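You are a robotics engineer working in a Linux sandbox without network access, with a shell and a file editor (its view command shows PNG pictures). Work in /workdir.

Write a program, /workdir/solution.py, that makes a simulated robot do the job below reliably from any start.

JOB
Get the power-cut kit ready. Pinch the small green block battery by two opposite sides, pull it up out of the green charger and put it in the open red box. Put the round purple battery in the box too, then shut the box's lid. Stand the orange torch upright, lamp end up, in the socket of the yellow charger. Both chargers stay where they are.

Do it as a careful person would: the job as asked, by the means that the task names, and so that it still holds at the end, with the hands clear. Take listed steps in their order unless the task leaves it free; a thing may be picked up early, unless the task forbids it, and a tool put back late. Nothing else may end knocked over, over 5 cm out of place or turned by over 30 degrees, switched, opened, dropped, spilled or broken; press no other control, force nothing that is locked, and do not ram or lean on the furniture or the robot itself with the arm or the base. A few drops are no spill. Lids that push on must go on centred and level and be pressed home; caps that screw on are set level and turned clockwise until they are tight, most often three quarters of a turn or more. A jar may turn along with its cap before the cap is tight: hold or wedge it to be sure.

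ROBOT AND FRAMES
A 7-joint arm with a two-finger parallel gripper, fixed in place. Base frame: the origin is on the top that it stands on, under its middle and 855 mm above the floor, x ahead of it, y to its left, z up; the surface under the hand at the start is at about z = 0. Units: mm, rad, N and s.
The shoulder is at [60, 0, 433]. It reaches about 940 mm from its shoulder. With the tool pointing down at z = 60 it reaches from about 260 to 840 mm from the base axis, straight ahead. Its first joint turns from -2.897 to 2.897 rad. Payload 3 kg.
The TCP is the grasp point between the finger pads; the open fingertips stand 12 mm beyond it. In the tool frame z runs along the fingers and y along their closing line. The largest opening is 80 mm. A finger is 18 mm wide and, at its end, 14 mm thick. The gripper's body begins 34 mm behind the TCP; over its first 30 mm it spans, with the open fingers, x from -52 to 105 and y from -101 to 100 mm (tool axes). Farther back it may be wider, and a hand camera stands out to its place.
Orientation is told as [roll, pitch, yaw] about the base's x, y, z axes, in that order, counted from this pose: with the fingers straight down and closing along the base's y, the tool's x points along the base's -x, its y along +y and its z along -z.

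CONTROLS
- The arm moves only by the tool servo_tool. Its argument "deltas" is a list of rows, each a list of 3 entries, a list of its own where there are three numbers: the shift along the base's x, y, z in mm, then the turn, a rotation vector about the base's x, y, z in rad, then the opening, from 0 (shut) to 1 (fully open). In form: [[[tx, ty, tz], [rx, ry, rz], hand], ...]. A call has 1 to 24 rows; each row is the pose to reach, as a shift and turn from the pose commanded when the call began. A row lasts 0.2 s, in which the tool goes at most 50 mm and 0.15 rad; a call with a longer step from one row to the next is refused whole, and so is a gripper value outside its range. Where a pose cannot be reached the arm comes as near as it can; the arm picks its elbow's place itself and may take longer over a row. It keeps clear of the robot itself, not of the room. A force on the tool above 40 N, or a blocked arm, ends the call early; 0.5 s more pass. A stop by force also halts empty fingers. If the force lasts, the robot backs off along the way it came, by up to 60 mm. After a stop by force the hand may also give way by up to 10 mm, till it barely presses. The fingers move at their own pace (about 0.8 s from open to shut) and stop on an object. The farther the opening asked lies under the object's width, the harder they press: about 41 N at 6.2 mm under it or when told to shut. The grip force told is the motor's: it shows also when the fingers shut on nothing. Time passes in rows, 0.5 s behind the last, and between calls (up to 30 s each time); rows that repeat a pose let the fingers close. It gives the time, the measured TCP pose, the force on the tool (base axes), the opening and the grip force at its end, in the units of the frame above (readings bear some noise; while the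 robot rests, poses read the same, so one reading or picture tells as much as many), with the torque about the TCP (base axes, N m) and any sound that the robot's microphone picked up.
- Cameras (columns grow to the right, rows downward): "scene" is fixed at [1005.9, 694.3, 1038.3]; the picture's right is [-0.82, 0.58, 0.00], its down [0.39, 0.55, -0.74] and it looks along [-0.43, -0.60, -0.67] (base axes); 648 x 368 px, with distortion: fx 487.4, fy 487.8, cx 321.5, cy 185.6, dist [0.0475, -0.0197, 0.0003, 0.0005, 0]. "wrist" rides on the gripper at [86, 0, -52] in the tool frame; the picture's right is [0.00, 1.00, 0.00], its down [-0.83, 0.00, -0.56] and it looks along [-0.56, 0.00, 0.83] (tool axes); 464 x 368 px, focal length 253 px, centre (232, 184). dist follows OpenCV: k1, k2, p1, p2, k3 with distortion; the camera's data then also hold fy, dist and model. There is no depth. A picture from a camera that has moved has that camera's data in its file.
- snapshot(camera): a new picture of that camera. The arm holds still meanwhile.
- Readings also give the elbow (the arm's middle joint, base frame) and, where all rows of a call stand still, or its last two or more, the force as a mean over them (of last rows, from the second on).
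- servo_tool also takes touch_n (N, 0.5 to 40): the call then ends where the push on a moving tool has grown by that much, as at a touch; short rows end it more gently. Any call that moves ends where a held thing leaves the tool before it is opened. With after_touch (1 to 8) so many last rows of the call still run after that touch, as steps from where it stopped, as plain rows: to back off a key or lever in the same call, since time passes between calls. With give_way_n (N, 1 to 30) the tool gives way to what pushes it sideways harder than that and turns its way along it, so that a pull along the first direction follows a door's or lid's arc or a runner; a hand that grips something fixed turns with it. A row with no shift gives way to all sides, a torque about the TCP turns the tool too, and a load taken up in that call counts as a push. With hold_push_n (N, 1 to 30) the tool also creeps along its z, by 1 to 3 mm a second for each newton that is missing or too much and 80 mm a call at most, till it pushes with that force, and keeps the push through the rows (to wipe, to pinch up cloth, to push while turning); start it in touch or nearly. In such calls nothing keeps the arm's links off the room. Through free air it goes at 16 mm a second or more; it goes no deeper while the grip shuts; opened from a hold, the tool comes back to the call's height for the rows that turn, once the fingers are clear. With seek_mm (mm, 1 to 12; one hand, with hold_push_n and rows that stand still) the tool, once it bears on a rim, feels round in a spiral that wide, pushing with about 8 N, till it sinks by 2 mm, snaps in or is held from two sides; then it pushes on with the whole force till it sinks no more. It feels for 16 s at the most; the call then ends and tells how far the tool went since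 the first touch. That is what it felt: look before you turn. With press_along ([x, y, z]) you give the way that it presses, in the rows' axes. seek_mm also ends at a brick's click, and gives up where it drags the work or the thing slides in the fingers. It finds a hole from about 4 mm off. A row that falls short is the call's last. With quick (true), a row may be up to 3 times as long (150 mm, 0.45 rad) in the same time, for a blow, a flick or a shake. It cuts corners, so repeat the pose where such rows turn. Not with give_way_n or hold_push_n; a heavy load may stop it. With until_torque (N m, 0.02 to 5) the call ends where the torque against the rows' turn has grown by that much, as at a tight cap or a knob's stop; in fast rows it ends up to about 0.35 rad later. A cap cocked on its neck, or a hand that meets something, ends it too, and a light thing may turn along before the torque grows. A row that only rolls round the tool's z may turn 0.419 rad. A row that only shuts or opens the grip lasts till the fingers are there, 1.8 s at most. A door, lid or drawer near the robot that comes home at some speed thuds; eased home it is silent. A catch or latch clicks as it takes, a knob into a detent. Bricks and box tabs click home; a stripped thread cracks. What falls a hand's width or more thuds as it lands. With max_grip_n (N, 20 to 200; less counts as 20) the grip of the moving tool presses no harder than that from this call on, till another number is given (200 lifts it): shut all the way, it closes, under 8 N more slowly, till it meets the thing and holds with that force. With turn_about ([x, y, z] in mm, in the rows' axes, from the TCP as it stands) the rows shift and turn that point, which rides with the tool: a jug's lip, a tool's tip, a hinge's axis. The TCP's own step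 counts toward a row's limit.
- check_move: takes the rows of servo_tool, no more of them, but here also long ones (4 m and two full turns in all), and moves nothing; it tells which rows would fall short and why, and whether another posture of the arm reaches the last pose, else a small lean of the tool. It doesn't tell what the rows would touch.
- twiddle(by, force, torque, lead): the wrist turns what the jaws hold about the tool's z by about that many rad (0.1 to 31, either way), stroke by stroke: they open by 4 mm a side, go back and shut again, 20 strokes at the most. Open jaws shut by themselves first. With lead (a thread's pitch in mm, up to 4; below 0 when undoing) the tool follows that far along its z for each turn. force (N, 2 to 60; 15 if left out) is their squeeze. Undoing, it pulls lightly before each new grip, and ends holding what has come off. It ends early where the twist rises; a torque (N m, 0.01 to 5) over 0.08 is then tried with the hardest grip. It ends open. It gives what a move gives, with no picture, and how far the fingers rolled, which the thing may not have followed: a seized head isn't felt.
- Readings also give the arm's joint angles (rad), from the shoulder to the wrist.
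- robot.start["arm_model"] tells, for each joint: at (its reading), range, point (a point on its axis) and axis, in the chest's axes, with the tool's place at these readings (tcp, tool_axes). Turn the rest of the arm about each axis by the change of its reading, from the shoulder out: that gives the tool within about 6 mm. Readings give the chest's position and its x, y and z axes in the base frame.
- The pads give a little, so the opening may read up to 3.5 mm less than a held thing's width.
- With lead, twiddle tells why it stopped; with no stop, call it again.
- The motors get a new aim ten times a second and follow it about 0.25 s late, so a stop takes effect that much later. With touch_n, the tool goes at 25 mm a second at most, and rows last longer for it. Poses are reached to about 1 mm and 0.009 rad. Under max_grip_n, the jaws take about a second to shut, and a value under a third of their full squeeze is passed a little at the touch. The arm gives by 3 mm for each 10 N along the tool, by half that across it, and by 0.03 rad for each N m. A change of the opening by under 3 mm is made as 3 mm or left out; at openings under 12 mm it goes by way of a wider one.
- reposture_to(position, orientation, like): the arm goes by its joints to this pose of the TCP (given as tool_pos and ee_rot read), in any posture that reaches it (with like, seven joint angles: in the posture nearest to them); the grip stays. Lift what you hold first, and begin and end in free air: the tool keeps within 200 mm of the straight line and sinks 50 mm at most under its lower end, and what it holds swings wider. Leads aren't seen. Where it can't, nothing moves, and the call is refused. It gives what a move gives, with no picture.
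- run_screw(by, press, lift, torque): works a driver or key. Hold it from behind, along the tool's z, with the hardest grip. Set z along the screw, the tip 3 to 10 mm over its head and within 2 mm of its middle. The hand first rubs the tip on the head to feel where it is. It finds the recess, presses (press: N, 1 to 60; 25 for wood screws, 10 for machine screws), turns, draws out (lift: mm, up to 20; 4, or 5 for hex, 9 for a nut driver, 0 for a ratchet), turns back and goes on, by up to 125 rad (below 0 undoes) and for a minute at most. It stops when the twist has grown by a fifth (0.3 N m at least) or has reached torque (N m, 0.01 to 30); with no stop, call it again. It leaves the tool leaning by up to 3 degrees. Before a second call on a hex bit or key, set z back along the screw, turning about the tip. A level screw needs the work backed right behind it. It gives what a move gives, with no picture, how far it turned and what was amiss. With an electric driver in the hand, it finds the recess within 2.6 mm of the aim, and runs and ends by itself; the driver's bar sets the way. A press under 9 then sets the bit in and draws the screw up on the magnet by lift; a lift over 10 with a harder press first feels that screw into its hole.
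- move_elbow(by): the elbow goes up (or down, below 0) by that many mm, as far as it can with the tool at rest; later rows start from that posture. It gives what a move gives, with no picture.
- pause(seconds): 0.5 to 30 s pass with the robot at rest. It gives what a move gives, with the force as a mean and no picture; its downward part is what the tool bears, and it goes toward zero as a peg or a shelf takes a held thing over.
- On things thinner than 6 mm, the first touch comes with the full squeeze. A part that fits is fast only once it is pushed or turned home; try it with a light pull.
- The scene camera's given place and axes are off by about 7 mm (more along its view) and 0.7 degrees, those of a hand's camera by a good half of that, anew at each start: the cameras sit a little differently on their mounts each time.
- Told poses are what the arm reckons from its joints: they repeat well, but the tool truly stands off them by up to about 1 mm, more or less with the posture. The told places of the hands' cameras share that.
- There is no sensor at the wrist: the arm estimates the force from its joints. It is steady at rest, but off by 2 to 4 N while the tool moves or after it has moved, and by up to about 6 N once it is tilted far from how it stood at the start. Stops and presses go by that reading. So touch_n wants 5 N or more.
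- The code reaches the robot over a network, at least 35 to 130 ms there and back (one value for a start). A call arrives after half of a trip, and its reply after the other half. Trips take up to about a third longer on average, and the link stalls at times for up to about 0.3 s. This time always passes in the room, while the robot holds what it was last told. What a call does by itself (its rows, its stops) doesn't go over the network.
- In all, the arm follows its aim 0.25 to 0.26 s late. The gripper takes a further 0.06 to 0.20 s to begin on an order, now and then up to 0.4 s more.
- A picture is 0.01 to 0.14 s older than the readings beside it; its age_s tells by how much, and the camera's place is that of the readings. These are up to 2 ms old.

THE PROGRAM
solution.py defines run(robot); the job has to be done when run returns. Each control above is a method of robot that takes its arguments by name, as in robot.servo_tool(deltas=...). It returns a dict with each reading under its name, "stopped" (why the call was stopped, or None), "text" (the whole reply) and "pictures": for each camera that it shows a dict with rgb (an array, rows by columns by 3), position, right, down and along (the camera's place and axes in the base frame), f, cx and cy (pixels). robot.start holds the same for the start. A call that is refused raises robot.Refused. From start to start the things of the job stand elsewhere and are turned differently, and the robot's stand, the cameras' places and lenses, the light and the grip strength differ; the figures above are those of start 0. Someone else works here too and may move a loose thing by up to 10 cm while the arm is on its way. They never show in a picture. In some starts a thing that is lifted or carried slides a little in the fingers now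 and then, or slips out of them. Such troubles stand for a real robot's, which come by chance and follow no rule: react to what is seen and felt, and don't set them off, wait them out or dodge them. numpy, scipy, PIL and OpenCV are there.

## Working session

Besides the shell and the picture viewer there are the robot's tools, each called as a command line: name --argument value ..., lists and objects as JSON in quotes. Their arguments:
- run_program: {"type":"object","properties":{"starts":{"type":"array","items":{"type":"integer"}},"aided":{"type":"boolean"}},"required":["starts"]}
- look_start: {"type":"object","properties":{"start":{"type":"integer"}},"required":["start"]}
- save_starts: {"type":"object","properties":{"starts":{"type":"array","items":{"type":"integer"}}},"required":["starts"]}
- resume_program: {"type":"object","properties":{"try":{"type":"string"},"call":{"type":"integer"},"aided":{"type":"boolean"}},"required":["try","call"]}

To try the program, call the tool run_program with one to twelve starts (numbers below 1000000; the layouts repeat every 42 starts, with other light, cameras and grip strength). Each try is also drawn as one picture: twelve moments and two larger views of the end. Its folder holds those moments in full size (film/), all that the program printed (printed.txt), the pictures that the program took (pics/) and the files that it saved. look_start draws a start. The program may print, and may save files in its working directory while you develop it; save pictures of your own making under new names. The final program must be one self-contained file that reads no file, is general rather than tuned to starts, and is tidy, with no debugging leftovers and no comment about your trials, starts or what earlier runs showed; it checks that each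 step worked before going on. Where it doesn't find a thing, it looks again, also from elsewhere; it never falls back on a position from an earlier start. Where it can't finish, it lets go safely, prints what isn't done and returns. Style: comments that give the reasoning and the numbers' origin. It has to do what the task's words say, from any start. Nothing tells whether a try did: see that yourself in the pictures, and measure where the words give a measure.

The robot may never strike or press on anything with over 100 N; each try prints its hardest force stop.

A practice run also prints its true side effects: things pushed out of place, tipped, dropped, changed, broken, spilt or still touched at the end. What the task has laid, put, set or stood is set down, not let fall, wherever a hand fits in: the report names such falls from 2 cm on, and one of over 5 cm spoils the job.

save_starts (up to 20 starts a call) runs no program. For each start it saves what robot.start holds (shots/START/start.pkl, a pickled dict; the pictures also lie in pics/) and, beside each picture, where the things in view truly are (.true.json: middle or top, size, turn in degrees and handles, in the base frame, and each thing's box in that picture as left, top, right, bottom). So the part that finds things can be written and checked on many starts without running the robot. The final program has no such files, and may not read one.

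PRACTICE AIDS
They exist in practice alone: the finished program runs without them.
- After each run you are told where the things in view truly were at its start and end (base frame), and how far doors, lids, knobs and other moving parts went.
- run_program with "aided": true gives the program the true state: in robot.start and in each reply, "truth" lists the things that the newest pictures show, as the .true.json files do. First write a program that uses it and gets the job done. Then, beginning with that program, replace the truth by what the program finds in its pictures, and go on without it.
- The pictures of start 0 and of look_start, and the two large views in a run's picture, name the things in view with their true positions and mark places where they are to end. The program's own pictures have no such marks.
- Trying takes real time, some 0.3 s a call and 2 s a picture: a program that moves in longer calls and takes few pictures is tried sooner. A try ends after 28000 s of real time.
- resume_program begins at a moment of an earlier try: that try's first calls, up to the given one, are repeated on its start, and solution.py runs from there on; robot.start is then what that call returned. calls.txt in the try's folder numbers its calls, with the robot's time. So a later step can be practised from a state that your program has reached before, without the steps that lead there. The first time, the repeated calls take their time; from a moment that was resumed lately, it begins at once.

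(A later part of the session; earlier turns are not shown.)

run_program --starts '[1001,1002,1003,1004,1005,1006,1007,1008,1009,1010,1011,1012]' --aided false

```text
start 1001: the program ran to its end; ended at 209 s after 130 calls; force stops 1, the hardest at 40 N; side effects: none; picture: runs/023_start1001/film.png
truly, at the start (base frame, mm): charged spare battery middle [220.0, 550.0, 38.0], turned -90.0 degrees; lunch box middle [50.0, 404.0, 22.0], turned 176.0 degrees; torch battery middle [141.0, 687.0, 16.0], turned -102.0 degrees; second lunch box lid middle [42.0, 292.0, 110.0], turned to 105.0 degrees (shut 0.0, open 105.0); orange torch middle [7.0, 615.0, 86.0], turned -112.0 degrees; torch charger cradle top [220.0, 790.0, 13.0], turned -90.0 degrees; spares cabinet hooks drawer middle [293.0, 407.0, 443.0], slid to 0.0 (shut 0.0, open 120.0); spares cabinet tape drawer middle [293.0, 407.0, 375.0], slid to 0.0 (shut 0.0, open 120.0); spares cabinet knobs drawer middle [293.0, 407.0, 511.0], slid to -0.0 (shut 0.0, open 120.0); spares cabinet plugs drawer middle [293.0, 519.0, 443.0], slid to 0.0 (shut 0.0, open 120.0); spares cabinet bulbs drawer middle [293.0, 519.0, 375.0], slid to 0.0 (shut 0.0, open 120.0); spares cabinet found keys drawer middle [293.0, 293.0, 443.0], slid to 0.0 (shut 0.0, open 120.0); spares cabinet washers drawer middle [293.0, 293.0, 375.0], slid to 0.0 (shut 0.0, open 120.0); spares cabinet glides drawer middle [293.0, 519.0, 511.0], slid to 0.0 (shut 0.0, open 120.0); spares cabinet valve caps drawer middle [293.0, 293.0, 511.0], slid to 0.0 (shut 0.0, open 120.0); spares cabinet to mend drawer middle [293.0, 181.0, 443.0], slid to 0.0 (shut 0.0, open 120.0)
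truly, at the end (base frame, mm): lunch box middle [50.0, 404.0, 22.0], turned 176.0 degrees; second lunch box lid middle [50.0, 407.0, 67.0], turned to -0.0 degrees (shut 0.0, open 105.0); orange torch middle [218.0, 790.0, 99.0], turned 173.0 degrees; torch charger cradle top [219.0, 790.0, 13.0], turned -90.0 degrees; spares cabinet bulbs drawer middle [293.0, 519.0, 375.0], slid to 0.0 (shut 0.0, open 120.0); spares cabinet tape drawer middle [293.0, 407.0, 375.0], slid to 0.0 (shut 0.0, open 120.0); battery charger middle [203.0, 550.0, 17.0], turned -90.0 degrees; spares cabinet plugs drawer middle [293.0, 519.0, 443.0], slid to 0.0 (shut 0.0, open 120.0); spares cabinet hooks drawer middle [293.0, 407.0, 443.0], slid to 0.0 (shut 0.0, open 120.0); spares cabinet glides drawer middle [293.0, 519.0, 511.0], slid to 0.0 (shut 0.0, open 120.0); spares cabinet washers drawer middle [293.0, 293.0, 375.0], slid to 0.0 (shut 0.0, open 120.0); battery charger plug middle [388.0, 470.0, 125.0], turned -90.0 degrees; spares cabinet knobs drawer middle [293.0, 407.0, 511.0], slid to -0.0 (shut 0.0, open 120.0); battery charger cord middle [332.0, 498.0, 22.0]; spares cabinet found keys drawer middle [293.0, 293.0, 443.0], slid to 0.0 (shut 0.0, open 120.0); torch charger middle [202.0, 790.0, 17.0], turned -90.0 degrees
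truly, parts that move: second lunch box lid turns from 0 (shut) to 105 (open) degrees: 105 at the start, -0 to 105 on the way, -0 at the end; spares cabinet hooks drawer slides from 0 (shut) to 120 (open) mm: 0 at the start, 0 to 0 on the way, 0 at the end; spares cabinet tape drawer slides from 0 (shut) to 120 (open) mm: 0 at the start, 0 to 0 on the way, 0 at the end; spares cabinet knobs drawer slides from 0 (shut) to 120 (open) mm: -0 at the start, -0 to -0 on the way, -0 at the end; spares cabinet plugs drawer slides from 0 (shut) to 120 (open) mm: 0 at the start, 0 to 0 on the way, 0 at the end; spares cabinet bulbs drawer slides from 0 (shut) to 120 (open) mm: 0 at the start, 0 to 0 on the way, 0 at the end; spares cabinet found keys drawer slides from 0 (shut) to 120 (open) mm: 0 at the start, 0 to 0 on the way, 0 at the end; spares cabinet washers drawer slides from 0 (shut) to 120 (open) mm: 0 at the start, 0 to 0 on the way, 0 at the end
Done.

start 1002: the program ran to its end; ended at 199 s after 125 calls; force stops 1, the hardest at 40 N; side effects: none; picture: runs/023_start1002/film.png
truly, at the start (base frame, mm): charged spare battery middle [550.0, -220.0, 38.0], turned 180.0 degrees; lunch box middle [459.0, 74.0, 22.0], turned 165.0 degrees; torch battery middle [696.0, -165.0, 16.0], turned -109.0 degrees; second lunch box lid middle [431.0, -34.0, 110.0], turned to 105.0 degrees (shut 0.0, open 105.0); orange torch middle [727.0, 113.0, 86.0], turned 14.0 degrees; torch charger cradle top [790.0, -220.0, 13.0], turned 180.0 degrees; spares cabinet bulbs drawer middle [519.0, -293.0, 375.0], slid to 0.0 (shut 0.0, open 120.0); spares cabinet plugs drawer middle [519.0, -293.0, 443.0], slid to 0.0 (shut 0.0, open 120.0); spares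 cabinet tape drawer middle [406.0, -293.0, 375.0], slid to 0.0 (shut 0.0, open 120.0); spares cabinet hooks drawer middle [406.0, -293.0, 443.0], slid to 0.0 (shut 0.0, open 120.0); spares cabinet washers drawer middle [293.0, -293.0, 375.0], slid to 0.0 (shut 0.0, open 120.0); spares cabinet found keys drawer middle [293.0, -293.0, 443.0], slid to 0.0 (shut 0.0, open 120.0); spares cabinet odd bits drawer middle [180.0, -293.0, 375.0], slid to 0.0 (shut 0.0, open 120.0); spares cabinet to mend drawer middle [180.0, -293.0, 443.0], slid to 0.0 (shut 0.0, open 120.0); battery charger middle [550.0, -203.0, 17.0], turned 180.0 degrees; battery charger plug middle [470.0, -388.0, 125.0], turned 180.0 degrees
truly, at the end (base frame, mm): lunch box middle [460.0, 73.0, 22.0], turned 165.0 degrees; second lunch box lid middle [461.0, 75.0, 67.0], turned to -0.0 degrees (shut 0.0, open 105.0); orange torch middle [791.0, -220.0, 99.0], turned -15.0 degrees; torch charger cradle top [790.0, -220.0, 13.0], turned 180.0 degrees; battery charger middle [550.0, -203.0, 17.0], turned 180.0 degrees; spares cabinet plugs drawer middle [519.0, -293.0, 443.0], slid to 0.0 (shut 0.0, open 120.0); spares cabinet found keys drawer middle [293.0, -293.0, 443.0], slid to 0.0 (shut 0.0, open 120.0)
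truly, parts that move: second lunch box lid turns from 0 (shut) to 105 (open) degrees: 105 at the start, -0 to 105 on the way, -0 at the end; spares cabinet bulbs drawer slides from 0 (shut) to 120 (open) mm: 0 at the start, 0 to 0 on the way, 0 at the end; spares cabinet plugs drawer slides from 0 (shut) to 120 (open) mm: 0 at the start, 0 to 0 on the way, 0 at the end; spares cabinet tape drawer slides from 0 (shut) to 120 (open) mm: 0 at the start, 0 to 0 on the way, 0 at the end; spares cabinet hooks drawer slides from 0 (shut) to 120 (open) mm: 0 at the start, 0 to 0 on the way, 0 at the end; spares cabinet washers drawer slides from 0 (shut) to 120 (open) mm: 0 at the start, 0 to 0 on the way, 0 at the end; spares cabinet found keys drawer slides from 0 (shut) to 120 (open) mm: 0 at the start, 0 to 0 on the way, 0 at the end; spares cabinet odd bits drawer slides from 0 (shut) to 120 (open) mm: 0 at the start, 0 to 0 on the way, 0 at the end
the round battery in the box: the cell lies elsewhere than planned
Done.

start 1003: the program ran to its end; ended at 279 s after 170 calls; force stops 1, the hardest at 40 N; side effects: none; picture: runs/023_start1003/film.png
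truly, at the start (base frame, mm): charged spare battery middle [550.0, -220.0, 38.0], turned 180.0 degrees; lunch box middle [495.0, 26.0, 22.0], turned -12.0 degrees; torch battery middle [676.0, -99.0, 16.0], turned -26.0 degrees; second lunch box lid middle [518.0, 135.0, 110.0], turned to 105.0 degrees (shut 0.0, open 105.0); orange torch middle [576.0, -104.0, 86.0], turned -88.0 degrees; torch charger cradle top [790.0, -220.0, 13.0], turned 180.0 degrees
truly, at the end (base frame, mm): lunch box middle [493.0, 24.0, 22.0], turned -12.0 degrees; second lunch box lid middle [493.0, 21.0, 67.0], turned to -0.0 degrees (shut 0.0, open 105.0); orange torch middle [790.0, -220.0, 99.0], turned -8.0 degrees; torch charger cradle top [790.0, -220.0, 13.0], turned 180.0 degrees; spares cabinet bulbs drawer middle [519.0, -293.0, 375.0], slid to 0.0 (shut 0.0, open 120.0); spares cabinet tape drawer middle [406.0, -293.0, 375.0], slid to 0.0 (shut 0.0, open 120.0); spares cabinet plugs drawer middle [519.0, -293.0, 443.0], slid to 0.0 (shut 0.0, open 120.0); battery charger middle [550.0, -203.0, 17.0], turned 180.0 degrees; spares cabinet hooks drawer middle [406.0, -293.0, 443.0], slid to 0.0 (shut 0.0, open 120.0); spares cabinet glides drawer middle [519.0, -293.0, 511.0], slid to 0.0 (shut 0.0, open 120.0); spares cabinet washers drawer middle [293.0, -293.0, 375.0], slid to 0.0 (shut 0.0, open 120.0); spares cabinet knobs drawer middle [406.0, -293.0, 511.0], slid to -0.0 (shut 0.0, open 120.0); spares cabinet found keys drawer middle [293.0, -293.0, 443.0], slid to 0.0 (shut 0.0, open 120.0); battery charger plug middle [470.0, -388.0, 125.0], turned 180.0 degrees; spares cabinet pen cells drawer middle [519.0, -293.0, 579.0], slid to 0.0 (shut 0.0, open 120.0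); battery charger cord middle [498.0, -332.0, 22.0]
truly, parts that move: second lunch box lid turns from 0 (shut) to 105 (open) degrees: 105 at the start, -0 to 105 on the way, -0 at the end; spares cabinet bulbs drawer slides from 0 (shut) to 120 (open) mm: 0 at the start, 0 to 0 on the way, 0 at the end; spares cabinet tape drawer slides from 0 (shut) to 120 (open) mm: 0 at the start, 0 to 0 on the way, 0 at the end; spares cabinet plugs drawer slides from 0 (shut) to 120 (open) mm: 0 at the start, 0 to 0 on the way, 0 at the end; spares cabinet hooks drawer slides from 0 (shut) to 120 (open) mm: 0 at the start, 0 to 0 on the way, 0 at the end; spares cabinet washers drawer slides from 0 (shut) to 120 (open) mm: 0 at the start, 0 to 0 on the way, 0 at the end; spares cabinet glides drawer slides from 0 (shut) to 120 (open) mm: 0 at the start, 0 to 0 on the way, 0 at the end; spares cabinet found keys drawer slides from 0 (shut) to 120 (open) mm: 0 at the start, 0 to 0 on the way, 0 at the end
the block battery in the box: the arm finds no free way
the round battery in the box: the cell has slipped out of the fingers
the torch in its charger: the torch has slipped out of the fingers
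Done.

start 1004: the program ran to its end; ended at 255 s after 133 calls; force stops 1, the hardest at 40 N; side effects: none; picture: runs/023_start1004/film.png
truly, at the start (base frame, mm): charged spare battery middle [550.0, -220.0, 38.0], turned -180.0 degrees; lunch box middle [434.0, -15.0, 22.0], turned -111.0 degrees; torch battery middle [588.0, -80.0, 16.0], turned 78.0 degrees; second lunch box lid middle [538.0, -55.0, 110.0], turned to 105.0 degrees (shut 0.0, open 105.0); orange torch middle [629.0, 71.0, 86.0], turned -122.0 degrees; torch charger cradle top [790.0, -220.0, 13.0], turned -180.0 degrees; spares cabinet bulbs drawer middle [520.0, -293.0, 375.0], slid to 0.0 (shut 0.0, open 120.0); spares cabinet plugs drawer middle [520.0, -293.0, 443.0], slid to 0.0 (shut 0.0, open 120.0); spares cabinet glides drawer middle [520.0, -293.0, 511.0], slid to 0.0 (shut 0.0, open 120.0); torch charger middle [790.0, -203.0, 17.0], turned -180.0 degrees; spares cabinet pen cells drawer middle [520.0, -293.0, 579.0], slid to 0.0 (shut 0.0, open 120.0); spares cabinet hooks drawer middle [407.0, -293.0, 443.0], slid to 0.0 (shut 0.0, open 120.0); torch charger plug middle [710.0, -388.0, 125.0], turned -180.0 degrees; battery charger middle [550.0, -203.0, 17.0], turned -180.0 degrees; spares cabinet knobs drawer middle [407.0, -293.0, 511.0], slid to -0.0 (shut 0.0, open 120.0); torch charger cord middle [737.0, -335.0, 22.0]
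truly, at the end (base frame, mm): lunch box middle [435.0, -16.0, 22.0], turned -111.0 degrees; second lunch box lid middle [432.0, -15.0, 67.0], turned to -0.0 degrees (shut 0.0, open 105.0); orange torch middle [790.0, -221.0, 99.0], turned -167.0 degrees; torch charger cradle top [790.0, -220.0, 13.0], turned -180.0 degrees; spares cabinet bulbs drawer middle [520.0, -293.0, 375.0], slid to 0.0 (shut 0.0, open 120.0); spares cabinet tape drawer middle [407.0, -293.0, 375.0], slid to 0.0 (shut 0.0, open 120.0); spares cabinet plugs drawer middle [520.0, -293.0, 443.0], slid to 0.0 (shut 0.0, open 120.0); spares cabinet hooks drawer middle [407.0, -293.0, 443.0], slid to 0.0 (shut 0.0, open 120.0); battery charger middle [550.0, -203.0, 17.0], turned -180.0 degrees; spares cabinet washers drawer middle [294.0, -293.0, 375.0], slid to 0.0 (shut 0.0, open 120.0); spares cabinet glides drawer middle [520.0, -293.0, 511.0], slid to 0.0 (shut 0.0, open 120.0); spares cabinet knobs drawer middle [407.0, -293.0, 511.0], slid to -0.0 (shut 0.0, open 120.0); spares cabinet found keys drawer middle [294.0, -293.0, 443.0], slid to 0.0 (shut 0.0, open 120.0); spares cabinet valve caps drawer middle [294.0, -293.0, 511.0], slid to 0.0 (shut 0.0, open 120.0); battery charger plug middle [470.0, -388.0, 125.0], turned -180.0 degrees; spares cabinet pen cells drawer middle [520.0, -293.0, 579.0], slid to 0.0 (shut 0.0, open 120.0)
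truly, parts that move: second lunch box lid turns from 0 (shut) to 105 (open) degrees: 105 at the start, -0 to 105 on the way, -0 at the end; spares cabinet bulbs drawer slides from 0 (shut) to 120 (open) mm: 0 at the start, 0 to 0 on the way, 0 at the end; spares cabinet plugs drawer slides from 0 (shut) to 120 (open) mm: 0 at the start, 0 to 0 on the way, 0 at the end; spares cabinet glides drawer slides from 0 (shut) to 120 (open) mm: 0 at the start, 0 to 0 on the way, 0 at the end; spares cabinet pen cells drawer slides from 0 (shut) to 120 (open) mm: 0 at the start, 0 to 0 on the way, 0 at the end; spares cabinet hooks drawer slides from 0 (shut) to 120 (open) mm: 0 at the start, 0 to 0 on the way, 0 at the end; spares cabinet knobs drawer slides from 0 (shut) to 120 (open) mm: -0 at the start, -0 to -0 on the way, -0 at the end; spares cabinet torch cells drawer slides from 0 (shut) to 120 (open) mm: 0 at the start, 0 to 0 on the way, 0 at the end
Done.

start 1005: the program ran to its end; ended at 240 s after 144 calls; force stops 1, the hardest at 40 N; side effects: none; picture: runs/023_start1005/film.png
truly, at the start (base frame, mm): charged spare battery middle [550.0, -220.0, 38.0], turned 180.0 degrees; lunch box middle [434.0, 65.0, 22.0], turned 156.0 degrees; torch battery middle [572.0, -79.0, 16.0], turned -111.0 degrees; second lunch box lid middle [388.0, -37.0, 110.0], turned to 105.0 degrees (shut 0.0, open 105.0); orange torch middle [658.0, -187.0, 86.0], turned -39.0 degrees; torch charger cradle top [790.0, -220.0, 13.0], turned 180.0 degrees; spares cabinet bulbs drawer middle [519.0, -293.0, 375.0], slid to 0.0 (shut 0.0, open 120.0); spares cabinet plugs drawer middle [519.0, -293.0, 443.0], slid to 0.0 (shut 0.0, open 120.0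); battery charger middle [550.0, -203.0, 17.0], turned 180.0 degrees; spares cabinet odd bits drawer middle [180.0, -293.0, 375.0], slid to 0.0 (shut 0.0, open 120.0); battery charger cord middle [498.0, -332.0, 22.0]
truly, at the end (base frame, mm): lunch box middle [434.0, 65.0, 22.0], turned 156.0 degrees; second lunch box lid middle [435.0, 67.0, 67.0], turned to -0.0 degrees (shut 0.0, open 105.0); orange torch middle [791.0, -222.0, 99.0], turned -84.0 degrees; torch charger cradle top [790.0, -220.0, 13.0], turned 180.0 degrees; spares cabinet bulbs drawer middle [519.0, -293.0, 375.0], slid to 0.0 (shut 0.0, open 120.0); spares cabinet tape drawer middle [406.0, -293.0, 375.0], slid to 0.0 (shut 0.0, open 120.0); battery charger middle [550.0, -203.0, 17.0], turned -180.0 degrees; spares cabinet plugs drawer middle [519.0, -293.0, 443.0], slid to 0.0 (shut 0.0, open 120.0); spares cabinet hooks drawer middle [406.0, -293.0, 443.0], slid to 0.0 (shut 0.0, open 120.0); spares cabinet washers drawer middle [293.0, -293.0, 375.0], slid to 0.0 (shut 0.0, open 120.0); spares cabinet found keys drawer middle [293.0, -293.0, 443.0], slid to 0.0 (shut 0.0, open 120.0)
truly, parts that move: second lunch box lid turns from 0 (shut) to 105 (open) degrees: 105 at the start, -0 to 105 on the way, -0 at the end; spares cabinet bulbs drawer slides from 0 (shut) to 120 (open) mm: 0 at the start, 0 to 0 on the way, 0 at the end; spares cabinet plugs drawer slides from 0 (shut) to 120 (open) mm: 0 at the start, 0 to 0 on the way, 0 at the end; spares cabinet odd bits drawer slides from 0 (shut) to 120 (open) mm: 0 at the start, 0 to 0 on the way, 0 at the end; spares cabinet tape drawer slides from 0 (shut) to 120 (open) mm: 0 at the start, 0 to 0 on the way, 0 at the end; spares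 cabinet hooks drawer slides from 0 (shut) to 120 (open) mm: 0 at the start, 0 to 0 on the way, 0 at the end; spares cabinet washers drawer slides from 0 (shut) to 120 (open) mm: 0 at the start, 0 to 0 on the way, 0 at the end; spares cabinet found keys drawer slides from 0 (shut) to 120 (open) mm: 0 at the start, 0 to 0 on the way, 0 at the end
the block battery in the box: the arm finds no free way
Done.

start 1006: the program ran to its end; ended at 271 s after 164 calls; force stops 0; side effects: none; picture: runs/023_start1006/film.png
truly, at the start (base frame, mm): charged spare battery middle [550.0, -220.0, 38.0], turned -180.0 degrees; lunch box middle [402.0, 27.0, 22.0], turned 15.0 degrees; torch battery middle [717.0, -107.0, 16.0], turned -7.0 degrees; second lunch box lid middle [373.0, 135.0, 110.0], turned to 105.0 degrees (shut 0.0, open 105.0); orange torch middle [752.0, 11.0, 86.0], turned 14.0 degrees; torch charger cradle top [790.0, -220.0, 13.0], turned -180.0 degrees; spares cabinet bulbs drawer middle [520.0, -293.0, 375.0], slid to 0.0 (shut 0.0, open 120.0); spares cabinet plugs drawer middle [520.0, -293.0, 443.0], slid to 0.0 (shut 0.0, open 120.0); spares cabinet tape drawer middle [407.0, -293.0, 375.0], slid to 0.0 (shut 0.0, open 120.0); torch charger middle [790.0, -203.0, 17.0], turned -180.0 degrees; spares cabinet hooks drawer middle [407.0, -293.0, 443.0], slid to 0.0 (shut 0.0, open 120.0); battery charger middle [550.0, -203.0, 17.0], turned -180.0 degrees; torch charger plug middle [710.0, -388.0, 125.0], turned -180.0 degrees; torch charger cord middle [737.0, -335.0, 22.0]; battery charger plug middle [470.0, -388.0, 125.0], turned -180.0 degrees
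truly, at the end (base frame, mm): lunch box middle [402.0, 27.0, 22.0], turned 15.0 degrees; second lunch box lid middle [403.0, 24.0, 67.0], turned to -0.0 degrees (shut 0.0, open 105.0); orange torch middle [790.0, -218.0, 99.0], turned 135.0 degrees; torch charger cradle top [790.0, -220.0, 13.0], turned 180.0 degrees; spares cabinet tape drawer middle [407.0, -293.0, 375.0], slid to 0.0 (shut 0.0, open 120.0); spares cabinet bulbs drawer middle [520.0, -293.0, 375.0], slid to 0.0 (shut 0.0, open 120.0); spares cabinet hooks drawer middle [407.0, -293.0, 443.0], slid to 0.0 (shut 0.0, open 120.0); spares cabinet washers drawer middle [294.0, -293.0, 375.0], slid to 0.0 (shut 0.0, open 120.0); battery charger middle [549.0, -202.0, 17.0], turned 180.0 degrees; spares cabinet found keys drawer middle [294.0, -293.0, 443.0], slid to 0.0 (shut 0.0, open 120.0); spares cabinet odd bits drawer middle [181.0, -293.0, 375.0], slid to 0.0 (shut 0.0, open 120.0); spares cabinet to mend drawer middle [181.0, -293.0, 443.0], slid to 0.0 (shut 0.0, open 120.0); battery charger cord middle [498.0, -332.0, 22.0]
truly, parts that move: second lunch box lid turns from 0 (shut) to 105 (open) degrees: 105 at the start, -0 to 105 on the way, -0 at the end; spares cabinet bulbs drawer slides from 0 (shut) to 120 (open) mm: 0 at the start, 0 to 0 on the way, 0 at the end; spares cabinet plugs drawer slides from 0 (shut) to 120 (open) mm: 0 at the start, 0 to 0 on the way, 0 at the end; spares cabinet tape drawer slides from 0 (shut) to 120 (open) mm: 0 at the start, 0 to 0 on the way, 0 at the end; spares cabinet hooks drawer slides from 0 (shut) to 120 (open) mm: 0 at the start, 0 to 0 on the way, 0 at the end; spares cabinet washers drawer slides from 0 (shut) to 120 (open) mm: 0 at the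 start, 0 to 0 on the way, 0 at the end; spares cabinet found keys drawer slides from 0 (shut) to 120 (open) mm: 0 at the start, 0 to 0 on the way, 0 at the end; spares cabinet odd bits drawer slides from 0 (shut) to 120 (open) mm: 0 at the start, 0 to 0 on the way, 0 at the end
the round battery in the box: the cell lies elsewhere than planned
the torch in its charger: the torch has slipped out of the fingers
the torch in its charger: the torch has slipped out of the fingers
Done.

start 1007: the program ran to its end; ended at 193 s after 117 calls; force stops 0; side effects: none; picture: runs/023_start1007/film.png
truly, at the start (base frame, mm): charged spare battery middle [550.0, -170.0, 38.0], turned -180.0 degrees; lunch box middle [481.0, 118.0, 22.0], turned -23.0 degrees; torch battery middle [686.0, -40.0, 16.0], turned 71.0 degrees; second lunch box lid middle [524.0, 221.0, 110.0], turned to 105.0 degrees (shut 0.0, open 105.0); orange torch middle [658.0, 169.0, 86.0], turned -140.0 degrees; torch charger cradle top [790.0, -170.0, 13.0], turned -180.0 degrees; spares cabinet bulbs drawer middle [520.0, -243.0, 375.0], slid to 0.0 (shut 0.0, open 120.0); spares cabinet plugs drawer middle [520.0, -243.0, 443.0], slid to 0.0 (shut 0.0, open 120.0); torch charger middle [790.0, -153.0, 17.0], turned -180.0 degrees; spares cabinet tape drawer middle [407.0, -243.0, 375.0], slid to 0.0 (shut 0.0, open 120.0); battery charger middle [550.0, -153.0, 17.0], turned -180.0 degrees; spares cabinet hooks drawer middle [407.0, -243.0, 443.0], slid to 0.0 (shut 0.0, open 120.0); torch charger plug middle [710.0, -338.0, 125.0], turned -180.0 degrees
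truly, at the end (base frame, mm): lunch box middle [481.0, 118.0, 22.0], turned -23.0 degrees; second lunch box lid middle [480.0, 116.0, 67.0], turned to -0.0 degrees (shut 0.0, open 105.0); orange torch middle [791.0, -170.0, 99.0], turned -110.0 degrees; torch charger cradle top [790.0, -170.0, 13.0], turned -180.0 degrees; spares cabinet bulbs drawer middle [520.0, -243.0, 375.0], slid to 0.0 (shut 0.0, open 120.0); spares cabinet tape drawer middle [407.0, -243.0, 375.0], slid to 0.0 (shut 0.0, open 120.0); battery charger middle [550.0, -153.0, 17.0], turned -180.0 degrees; spares cabinet hooks drawer middle [407.0, -243.0, 443.0], slid to 0.0 (shut 0.0, open 120.0); spares cabinet washers drawer middle [294.0, -243.0, 375.0], slid to 0.0 (shut 0.0, open 120.0); spares cabinet found keys drawer middle [294.0, -243.0, 443.0], slid to 0.0 (shut 0.0, open 120.0)
truly, parts that move: second lunch box lid turns from 0 (shut) to 105 (open) degrees: 105 at the start, -0 to 105 on the way, -0 at the end; spares cabinet bulbs drawer slides from 0 (shut) to 120 (open) mm: 0 at the start, 0 to 0 on the way, 0 at the end; spares cabinet plugs drawer slides from 0 (shut) to 120 (open) mm: 0 at the start, 0 to 0 on the way, 0 at the end; spares cabinet tape drawer slides from 0 (shut) to 120 (open) mm: 0 at the start, 0 to 0 on the way, 0 at the end; spares cabinet hooks drawer slides from 0 (shut) to 120 (open) mm: 0 at the start, 0 to 0 on the way, 0 at the end; spares cabinet washers drawer slides from 0 (shut) to 120 (open) mm: 0 at the start, 0 to 0 on the way, 0 at the end; spares cabinet found keys drawer slides from 0 (shut) to 120 (open) mm: 0 at the start, 0 to 0 on the way, 0 at the end
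Done.

start 1008: the program ran to its end; ended at 228 s after 143 calls; force stops 0; side effects: none; picture: runs/023_start1008/film.png
truly, at the start (base frame, mm): charged spare battery middle [550.0, -220.0, 38.0], turned -180.0 degrees; lunch box middle [468.0, 2.0, 22.0], turned 55.0 degrees; torch battery middle [698.0, -68.0, 16.0], turned -61.0 degrees; second lunch box lid middle [377.0, 67.0, 110.0], turned to 105.0 degrees (shut 0.0, open 105.0); orange torch middle [678.0, -161.0, 86.0], turned -91.0 degrees; torch charger cradle top [790.0, -220.0, 13.0], turned -180.0 degrees; spares cabinet bulbs drawer middle [520.0, -293.0, 375.0], slid to 0.0 (shut 0.0, open 120.0); spares cabinet plugs drawer middle [520.0, -293.0, 443.0], slid to 0.0 (shut 0.0, open 120.0); spares cabinet tape drawer middle [407.0, -293.0, 375.0], slid to 0.0 (shut 0.0, open 120.0); spares cabinet hooks drawer middle [407.0, -293.0, 443.0], slid to 0.0 (shut 0.0, open 120.0); spares cabinet knobs drawer middle [407.0, -293.0, 511.0], slid to -0.0 (shut 0.0, open 120.0); spares cabinet pen cells drawer middle [520.0, -293.0, 579.0], slid to 0.0 (shut 0.0, open 120.0); spares cabinet washers drawer middle [294.0, -293.0, 375.0], slid to 0.0 (shut 0.0, open 120.0); spares cabinet found keys drawer middle [294.0, -293.0, 443.0], slid to 0.0 (shut 0.0, open 120.0); spares cabinet valve caps drawer middle [294.0, -293.0, 511.0], slid to 0.0 (shut 0.0, open 120.0); spares cabinet flat cells drawer middle [294.0, -293.0, 579.0], slid to 0.0 (shut 0.0, open 120.0)
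truly, at the end (base frame, mm): lunch box middle [468.0, 2.0, 22.0], turned 55.0 degrees; second lunch box lid middle [471.0, 0.0, 67.0], turned to -0.0 degrees (shut 0.0, open 105.0); orange torch middle [790.0, -220.0, 99.0], turned 148.0 degrees; spares cabinet bulbs drawer middle [520.0, -293.0, 375.0], slid to 0.0 (shut 0.0, open 120.0); spares cabinet tape drawer middle [407.0, -293.0, 375.0], slid to 0.0 (shut 0.0, open 120.0); spares cabinet plugs drawer middle [520.0, -293.0, 443.0], slid to 0.0 (shut 0.0, open 120.0); spares cabinet hooks drawer middle [407.0, -293.0, 443.0], slid to 0.0 (shut 0.0, open 120.0); battery charger middle [550.0, -203.0, 17.0], turned -180.0 degrees; spares cabinet washers drawer middle [294.0, -293.0, 375.0], slid to 0.0 (shut 0.0, open 120.0); spares cabinet knobs drawer middle [407.0, -293.0, 511.0], slid to -0.0 (shut 0.0, open 120.0); spares cabinet found keys drawer middle [294.0, -293.0, 443.0], slid to 0.0 (shut 0.0, open 120.0); battery charger plug middle [470.0, -388.0, 125.0], turned -180.0 degrees; spares cabinet pen cells drawer middle [520.0, -293.0, 579.0], slid to 0.0 (shut 0.0, open 120.0); battery charger cord middle [498.0, -332.0, 22.0]; spares cabinet odd bits drawer middle [181.0, -293.0, 375.0], slid to 0.0 (shut 0.0, open 120.0); torch charger middle [790.0, -203.0, 17.0], turned 180.0 degrees
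truly, parts that move: second lunch box lid turns from 0 (shut) to 105 (open) degrees: 105 at the start, -0 to 105 on the way, -0 at the end; spares cabinet bulbs drawer slides from 0 (shut) to 120 (open) mm: 0 at the start, 0 to 0 on the way, 0 at the end; spares cabinet plugs drawer slides from 0 (shut) to 120 (open) mm: 0 at the start, 0 to 0 on the way, 0 at the end; spares cabinet tape drawer slides from 0 (shut) to 120 (open) mm: 0 at the start, 0 to 0 on the way, 0 at the end; spares cabinet hooks drawer slides from 0 (shut) to 120 (open) mm: 0 at the start, 0 to 0 on the way, 0 at the end; spares cabinet knobs drawer slides from 0 (shut) to 120 (open) mm: -0 at the start, -0 to -0 on the way, -0 at the end; spares cabinet pen cells drawer slides from 0 (shut) to 120 (open) mm: 0 at the start, 0 to 0 on the way, 0 at the end; spares cabinet washers drawer slides from 0 (shut) to 120 (open) mm: 0 at the start, 0 to 0 on the way, 0 at the end
the block battery in the box: the arm finds no free way
Done.

start 1009: the program ran to its end; ended at 187 s after 121 calls; force stops 1, the hardest at 40 N; side effects: none; picture: runs/023_start1009/film.png
truly, at the start (base frame, mm): charged spare battery middle [550.0, -170.0, 38.0], turned 180.0 degrees; lunch box middle [490.0, 54.0, 22.0], turned 42.0 degrees; torch battery middle [769.0, 32.0, 16.0], turned -58.0 degrees; second lunch box lid middle [414.0, 136.0, 110.0], turned to 105.0 degrees (shut 0.0, open 105.0); orange torch middle [684.0, 172.0, 86.0], turned 149.0 degrees; torch charger cradle top [790.0, -170.0, 13.0], turned 180.0 degrees; spares cabinet tape drawer middle [406.0, -243.0, 375.0], slid to 0.0 (shut 0.0, open 120.0); spares cabinet hooks drawer middle [406.0, -243.0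, 443.0], slid to 0.0 (shut 0.0, open 120.0); spares cabinet bulbs drawer middle [519.0, -243.0, 375.0], slid to 0.0 (shut 0.0, open 120.0); spares cabinet plugs drawer middle [519.0, -243.0, 443.0], slid to 0.0 (shut 0.0, open 120.0); spares cabinet washers drawer middle [293.0, -243.0, 375.0], slid to 0.0 (shut 0.0, open 120.0); spares cabinet knobs drawer middle [406.0, -243.0, 511.0], slid to -0.0 (shut 0.0, open 120.0); spares cabinet found keys drawer middle [293.0, -243.0, 443.0], slid to 0.0 (shut 0.0, open 120.0); spares cabinet glides drawer middle [519.0, -243.0, 511.0], slid to 0.0 (shut 0.0, open 120.0); spares cabinet odd bits drawer middle [180.0, -243.0, 375.0], slid to 0.0 (shut 0.0, open 120.0); spares cabinet to mend drawer middle [180.0, -243.0, 443.0], slid to 0.0 (shut 0.0, open 120.0)
truly, at the end (base frame, mm): lunch box middle [490.0, 54.0, 22.0], turned 42.0 degrees; second lunch box lid middle [492.0, 52.0, 67.0], turned to -0.0 degrees (shut 0.0, open 105.0); orange torch middle [790.0, -169.0, 99.0], turned 88.0 degrees; torch charger cradle top [790.0, -170.0, 13.0], turned 180.0 degrees; spares cabinet bulbs drawer middle [519.0, -243.0, 375.0], slid to 0.0 (shut 0.0, open 120.0); spares cabinet tape drawer middle [406.0, -243.0, 375.0], slid to 0.0 (shut 0.0, open 120.0); spares cabinet plugs drawer middle [519.0, -243.0, 443.0], slid to 0.0 (shut 0.0, open 120.0); battery charger middle [550.0, -153.0, 17.0], turned 180.0 degrees; spares cabinet hooks drawer middle [406.0, -243.0, 443.0], slid to 0.0 (shut 0.0, open 120.0); spares cabinet glides drawer middle [519.0, -243.0, 511.0], slid to 0.0 (shut 0.0, open 120.0); spares cabinet knobs drawer middle [406.0, -243.0, 511.0], slid to -0.0 (shut 0.0, open 120.0); battery charger plug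 middle [470.0, -338.0, 125.0], turned 180.0 degrees; battery charger cord middle [498.0, -282.0, 22.0]; torch charger middle [790.0, -153.0, 17.0], turned 180.0 degrees; torch charger plug middle [710.0, -338.0, 125.0], turned 180.0 degrees
truly, parts that move: second lunch box lid turns from 0 (shut) to 105 (open) degrees: 105 at the start, -0 to 105 on the way, -0 at the end; spares cabinet tape drawer slides from 0 (shut) to 120 (open) mm: 0 at the start, 0 to 0 on the way, 0 at the end; spares cabinet hooks drawer slides from 0 (shut) to 120 (open) mm: 0 at the start, 0 to 0 on the way, 0 at the end; spares cabinet bulbs drawer slides from 0 (shut) to 120 (open) mm: 0 at the start, 0 to 0 on the way, 0 at the end; spares cabinet plugs drawer slides from 0 (shut) to 120 (open) mm: 0 at the start, 0 to 0 on the way, 0 at the end; spares cabinet washers drawer slides from 0 (shut) to 120 (open) mm: 0 at the start, 0 to 0 on the way, 0 at the end; spares cabinet knobs drawer slides from 0 (shut) to 120 (open) mm: -0 at the start, -0 to -0 on the way, -0 at the end; spares cabinet found keys drawer slides from 0 (shut) to 120 (open) mm: 0 at the start, 0 to 0 on the way, 0 at the end
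Done.

start 1010: the program ran to its end; ended at 216 s after 135 calls; force stops 0; side effects: none; picture: runs/023_start1010/film.png
truly, at the start (base frame, mm): charged spare battery middle [550.0, -220.0, 38.0], turned 180.0 degrees; lunch box middle [479.0, 37.0, 22.0], turned -46.0 degrees; torch battery middle [641.0, -120.0, 16.0], turned -15.0 degrees; second lunch box lid middle [560.0, 114.0, 110.0], turned to 105.0 degrees (shut 0.0, open 105.0); orange torch middle [739.0, 30.0, 86.0], turned -76.0 degrees; torch charger cradle top [790.0, -220.0, 13.0], turned 180.0 degrees
truly, at the end (base frame, mm): lunch box middle [479.0, 37.0, 22.0], turned -46.0 degrees; second lunch box lid middle [477.0, 35.0, 67.0], turned to -0.0 degrees (shut 0.0, open 105.0); orange torch middle [790.0, -219.0, 99.0], turned -25.0 degrees; torch charger cradle top [790.0, -220.0, 13.0], turned -180.0 degrees; spares cabinet bulbs drawer middle [519.0, -293.0, 375.0], slid to 0.0 (shut 0.0, open 120.0); spares cabinet plugs drawer middle [519.0, -293.0, 443.0], slid to 0.0 (shut 0.0, open 120.0); battery charger middle [550.0, -203.0, 17.0], turned 180.0 degrees; spares cabinet glides drawer middle [519.0, -293.0, 511.0], slid to 0.0 (shut 0.0, open 120.0); spares cabinet washers drawer middle [293.0, -293.0, 375.0], slid to 0.0 (shut 0.0, open 120.0); battery charger plug middle [470.0, -388.0, 125.0], turned 180.0 degrees; battery charger cord middle [498.0, -332.0, 22.0]; torch charger middle [790.0, -203.0, 17.0], turned -180.0 degrees
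truly, parts that move: second lunch box lid turns from 0 (shut) to 105 (open) degrees: 105 at the start, -0 to 105 on the way, -0 at the end; spares cabinet bulbs drawer slides from 0 (shut) to 120 (open) mm: 0 at the start, 0 to 0 on the way, 0 at the end; spares cabinet tape drawer slides from 0 (shut) to 120 (open) mm: 0 at the start, 0 to 0 on the way, 0 at the end; spares cabinet plugs drawer slides from 0 (shut) to 120 (open) mm: 0 at the start, 0 to 0 on the way, 0 at the end; spares cabinet hooks drawer slides from 0 (shut) to 120 (open) mm: 0 at the start, 0 to 0 on the way, 0 at the end; spares cabinet washers drawer slides from 0 (shut) to 120 (open) mm: 0 at the start, 0 to 0 on the way, 0 at the end; spares cabinet glides drawer slides from 0 (shut) to 120 (open) mm: 0 at the start, 0 to 0 on the way, 0 at the end; spares cabinet knobs drawer slides from 0 (shut) to 120 (open) mm: -0 at the start, -0 to -0 on the way, -0 at the end
the torch in its charger: the torch has slipped out of the fingers
Done.

start 1011: the program ran to its end; ended at 213 s after 140 calls; force stops 1, the hardest at 40 N; side effects: none; picture: runs/023_start1011/film.png
truly, at the start (base frame, mm): charged spare battery middle [600.0, -170.0, 38.0], turned -180.0 degrees; lunch box middle [535.0, 83.0, 22.0], turned -5.0 degrees; torch battery middle [737.0, 17.0, 16.0], turned 89.0 degrees; second lunch box lid middle [545.0, 194.0, 110.0], turned to 105.0 degrees (shut 0.0, open 105.0); orange torch middle [915.0, -42.0, 86.0], turned 18.0 degrees; torch charger cradle top [840.0, -170.0, 13.0], turned -180.0 degrees; spares cabinet bulbs drawer middle [570.0, -243.0, 375.0], slid to 0.0 (shut 0.0, open 120.0); spares cabinet glides drawer middle [570.0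, -243.0, 511.0], slid to 0.0 (shut 0.0, open 120.0); spares cabinet tape drawer middle [457.0, -243.0, 375.0], slid to 0.0 (shut 0.0, open 120.0); spares cabinet hooks drawer middle [457.0, -243.0, 443.0], slid to 0.0 (shut 0.0, open 120.0); spares cabinet pen cells drawer middle [570.0, -243.0, 579.0], slid to 0.0 (shut 0.0, open 120.0); battery charger middle [600.0, -153.0, 17.0], turned -180.0 degrees; spares cabinet knobs drawer middle [457.0, -243.0, 511.0], slid to -0.0 (shut 0.0, open 120.0); torch charger middle [840.0, -153.0, 17.0], turned -180.0 degrees; torch charger plug middle [760.0, -338.0, 125.0], turned -180.0 degrees; spares cabinet torch cells drawer middle [457.0, -243.0, 579.0], slid to 0.0 (shut 0.0, open 120.0)
truly, at the end (base frame, mm): lunch box middle [537.0, 84.0, 22.0], turned -5.0 degrees; second lunch box lid middle [536.0, 81.0, 67.0], turned to -0.0 degrees (shut 0.0, open 105.0); orange torch middle [841.0, -171.0, 99.0], turned -16.0 degrees; torch charger cradle top [840.0, -170.0, 13.0], turned -180.0 degrees; spares cabinet bulbs drawer middle [570.0, -243.0, 375.0], slid to 0.0 (shut 0.0, open 120.0); spares cabinet tape drawer middle [457.0, -243.0, 375.0], slid to 0.0 (shut 0.0, open 120.0); spares cabinet plugs drawer middle [570.0, -243.0, 443.0], slid to 0.0 (shut 0.0, open 120.0); battery charger middle [600.0, -153.0, 17.0], turned 180.0 degrees; spares cabinet hooks drawer middle [457.0, -243.0, 443.0], slid to 0.0 (shut 0.0, open 120.0); spares cabinet glides drawer middle [570.0, -243.0, 511.0], slid to 0.0 (shut 0.0, open 120.0); spares cabinet washers drawer middle [344.0, -243.0, 375.0], slid to 0.0 (shut 0.0, open 120.0); spares cabinet knobs drawer middle [457.0, -243.0, 511.0], slid to -0.0 (shut 0.0, open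 120.0); spares cabinet found keys drawer middle [344.0, -243.0, 443.0], slid to 0.0 (shut 0.0, open 120.0); spares cabinet pen cells drawer middle [570.0, -243.0, 579.0], slid to 0.0 (shut 0.0, open 120.0); battery charger plug middle [520.0, -338.0, 125.0], turned -180.0 degrees; battery charger cord middle [548.0, -282.0, 22.0]
truly, parts that move: second lunch box lid turns from 0 (shut) to 105 (open) degrees: 105 at the start, -0 to 105 on the way, -0 at the end; spares cabinet bulbs drawer slides from 0 (shut) to 120 (open) mm: 0 at the start, 0 to 0 on the way, 0 at the end; spares cabinet glides drawer slides from 0 (shut) to 120 (open) mm: 0 at the start, 0 to 0 on the way, 0 at the end; spares cabinet tape drawer slides from 0 (shut) to 120 (open) mm: 0 at the start, 0 to 0 on the way, 0 at the end; spares cabinet hooks drawer slides from 0 (shut) to 120 (open) mm: 0 at the start, 0 to 0 on the way, 0 at the end; spares cabinet pen cells drawer slides from 0 (shut) to 120 (open) mm: 0 at the start, 0 to 0 on the way, 0 at the end; spares cabinet knobs drawer slides from 0 (shut) to 120 (open) mm: -0 at the start, -0 to -0 on the way, -0 at the end; spares cabinet torch cells drawer slides from 0 (shut) to 120 (open) mm: 0 at the start, 0 to 0 on the way, 0 at the end
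the round battery in the box: the cell lies elsewhere than planned
the round battery in the box: the cell has slipped out of the fingers
Done.

start 1012: the program ran to its end; ended at 221 s after 128 calls; force stops 1, the hardest at 40 N; side effects: none; picture: runs/023_start1012/film.png
truly, at the start (base frame, mm): charged spare battery middle [600.0, -170.0, 38.0], turned 180.0 degrees; lunch box middle [467.0, 74.0, 22.0], turned 26.0 degrees; torch battery middle [741.0, 19.0, 16.0], turned -31.0 degrees; second lunch box lid middle [418.0, 174.0, 110.0], turned to 105.0 degrees (shut 0.0, open 105.0); orange torch middle [666.0, -47.0, 86.0], turned 87.0 degrees; torch charger cradle top [840.0, -170.0, 13.0], turned 180.0 degrees; spares cabinet tape drawer middle [456.0, -243.0, 375.0], slid to 0.0 (shut 0.0, open 120.0); spares cabinet hooks drawer middle [456.0, -243.0, 443.0], slid to 0.0 (shut 0.0, open 120.0); spares cabinet plugs drawer middle [569.0, -243.0, 443.0], slid to 0.0 (shut 0.0, open 120.0); spares cabinet washers drawer middle [343.0, -243.0, 375.0], slid to 0.0 (shut 0.0, open 120.0); spares cabinet knobs drawer middle [456.0, -243.0, 511.0], slid to -0.0 (shut 0.0, open 120.0); spares cabinet found keys drawer middle [343.0, -243.0, 443.0], slid to 0.0 (shut 0.0, open 120.0); spares cabinet glides drawer middle [569.0, -243.0, 511.0], slid to 0.0 (shut 0.0, open 120.0); spares cabinet valve caps drawer middle [343.0, -243.0, 511.0], slid to 0.0 (shut 0.0, open 120.0); spares cabinet torch cells drawer middle [456.0, -243.0, 579.0], slid to 0.0 (shut 0.0, open 120.0); spares cabinet pen cells drawer middle [569.0, -243.0, 579.0], slid to 0.0 (shut 0.0, open 120.0)
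truly, at the end (base frame, mm): lunch box middle [467.0, 74.0, 22.0], turned 26.0 degrees; second lunch box lid middle [468.0, 71.0, 67.0], turned to -0.0 degrees (shut 0.0, open 105.0); orange torch middle [840.0, -171.0, 99.0], turned -17.0 degrees; spares cabinet tape drawer middle [456.0, -243.0, 375.0], slid to 0.0 (shut 0.0, open 120.0); spares cabinet bulbs drawer middle [569.0, -243.0, 375.0], slid to 0.0 (shut 0.0, open 120.0); spares cabinet hooks drawer middle [456.0, -243.0, 443.0], slid to 0.0 (shut 0.0, open 120.0); spares cabinet washers drawer middle [343.0, -243.0, 375.0], slid to 0.0 (shut 0.0, open 120.0); battery charger middle [599.0, -153.0, 17.0], turned 179.0 degrees; spares cabinet glides drawer middle [569.0, -243.0, 511.0], slid to 0.0 (shut 0.0, open 120.0); spares cabinet odd bits drawer middle [230.0, -243.0, 375.0], slid to 0.0 (shut 0.0, open 120.0); battery charger plug middle [520.0, -338.0, 125.0], turned 180.0 degrees; spares cabinet torch cells drawer middle [456.0, -243.0, 579.0], slid to 0.0 (shut 0.0, open 120.0); spares cabinet pen cells drawer middle [569.0, -243.0, 579.0], slid to 0.0 (shut 0.0, open 120.0); spares cabinet to mend drawer middle [230.0, -243.0, 443.0], slid to 0.0 (shut 0.0, open 120.0); battery charger cord middle [547.0, -282.0, 22.0]
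truly, parts that move: second lunch box lid turns from 0 (shut) to 105 (open) degrees: 105 at the start, -0 to 105 on the way, -0 at the end; spares cabinet tape drawer slides from 0 (shut) to 120 (open) mm: 0 at the start, 0 to 0 on the way, 0 at the end; spares cabinet hooks drawer slides from 0 (shut) to 120 (open) mm: 0 at the start, 0 to 0 on the way, 0 at the end; spares cabinet plugs drawer slides from 0 (shut) to 120 (open) mm: 0 at the start, 0 to 0 on the way, 0 at the end; spares cabinet washers drawer slides from 0 (shut) to 120 (open) mm: 0 at the start, 0 to 0 on the way, 0 at the end; spares cabinet knobs drawer slides from 0 (shut) to 120 (open) mm: -0 at the start, -0 to -0 on the way, -0 at the end; spares cabinet found keys drawer slides from 0 (shut) to 120 (open) mm: 0 at the start, 0 to 0 on the way, 0 at the end; spares cabinet glides drawer slides from 0 (shut) to 120 (open) mm: 0 at the start, 0 to 0 on the way, 0 at the end
Done.
```

```bash
cd /workdir; md5sum solution.py; ls runs | tail -20; ls runs/023_start1001; ls runs/023_start1001/pics | head -80; cat runs/023_start1001/printed.txt
```

```text
25772eb8821c48213c8e2d1c865a9760  solution.py
019_start458
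019_start5
020_start455
021_start462
021_start474
021_start483
021_start497
022_start497
023_start1001
023_start1002
023_start1003
023_start1004
023_start1005
023_start1006
023_start1007
023_start1008
023_start1009
023_start1010
023_start1011
023_start1012
calls.txt
film
film.png
pics
printed.txt
solution.py
000_scene.json
000_scene.png
000_wrist.json
000_wrist.png
009_scene.json
009_scene.png
010_wrist.json
010_wrist.png
016_scene.json
016_scene.png
017_wrist.json
017_wrist.png
020_scene.json
020_scene.png
021_wrist.json
021_wrist.png
023_scene.json
023_scene.png
024_wrist.json
024_wrist.png
029_scene.json
029_scene.png
030_wrist.json
030_wrist.png
032_scene.json
032_scene.png
033_wrist.json
033_wrist.png
035_scene.json
035_scene.png
036_wrist.json
036_wrist.png
038_scene.json
038_scene.png
039_wrist.json
039_wrist.png
043_scene.json
043_scene.png
044_wrist.json
044_wrist.png
050_scene.json
050_scene.png
051_wrist.json
051_wrist.png
055_scene.json
055_scene.png
056_wrist.json
056_wrist.png
064_scene.json
064_scene.png
065_wrist.json
065_wrist.png
071_scene.json
071_scene.png
072_wrist.json
072_wrist.png
078_scene.json
078_scene.png
079_wrist.json
079_wrist.png
086_scene.json
086_scene.png
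087_wrist.json
087_wrist.png
094_scene.json
094_scene.png
095_wrist.json
095_wrist.png
097_scene.json
097_scene.png
098_wrist.json
098_wrist.png
101_scene.json
101_scene.png
102_wrist.json
102_wrist.png
108_scene.json
108_scene.png
109_wrist.json
109_wrist.png
Done.
```

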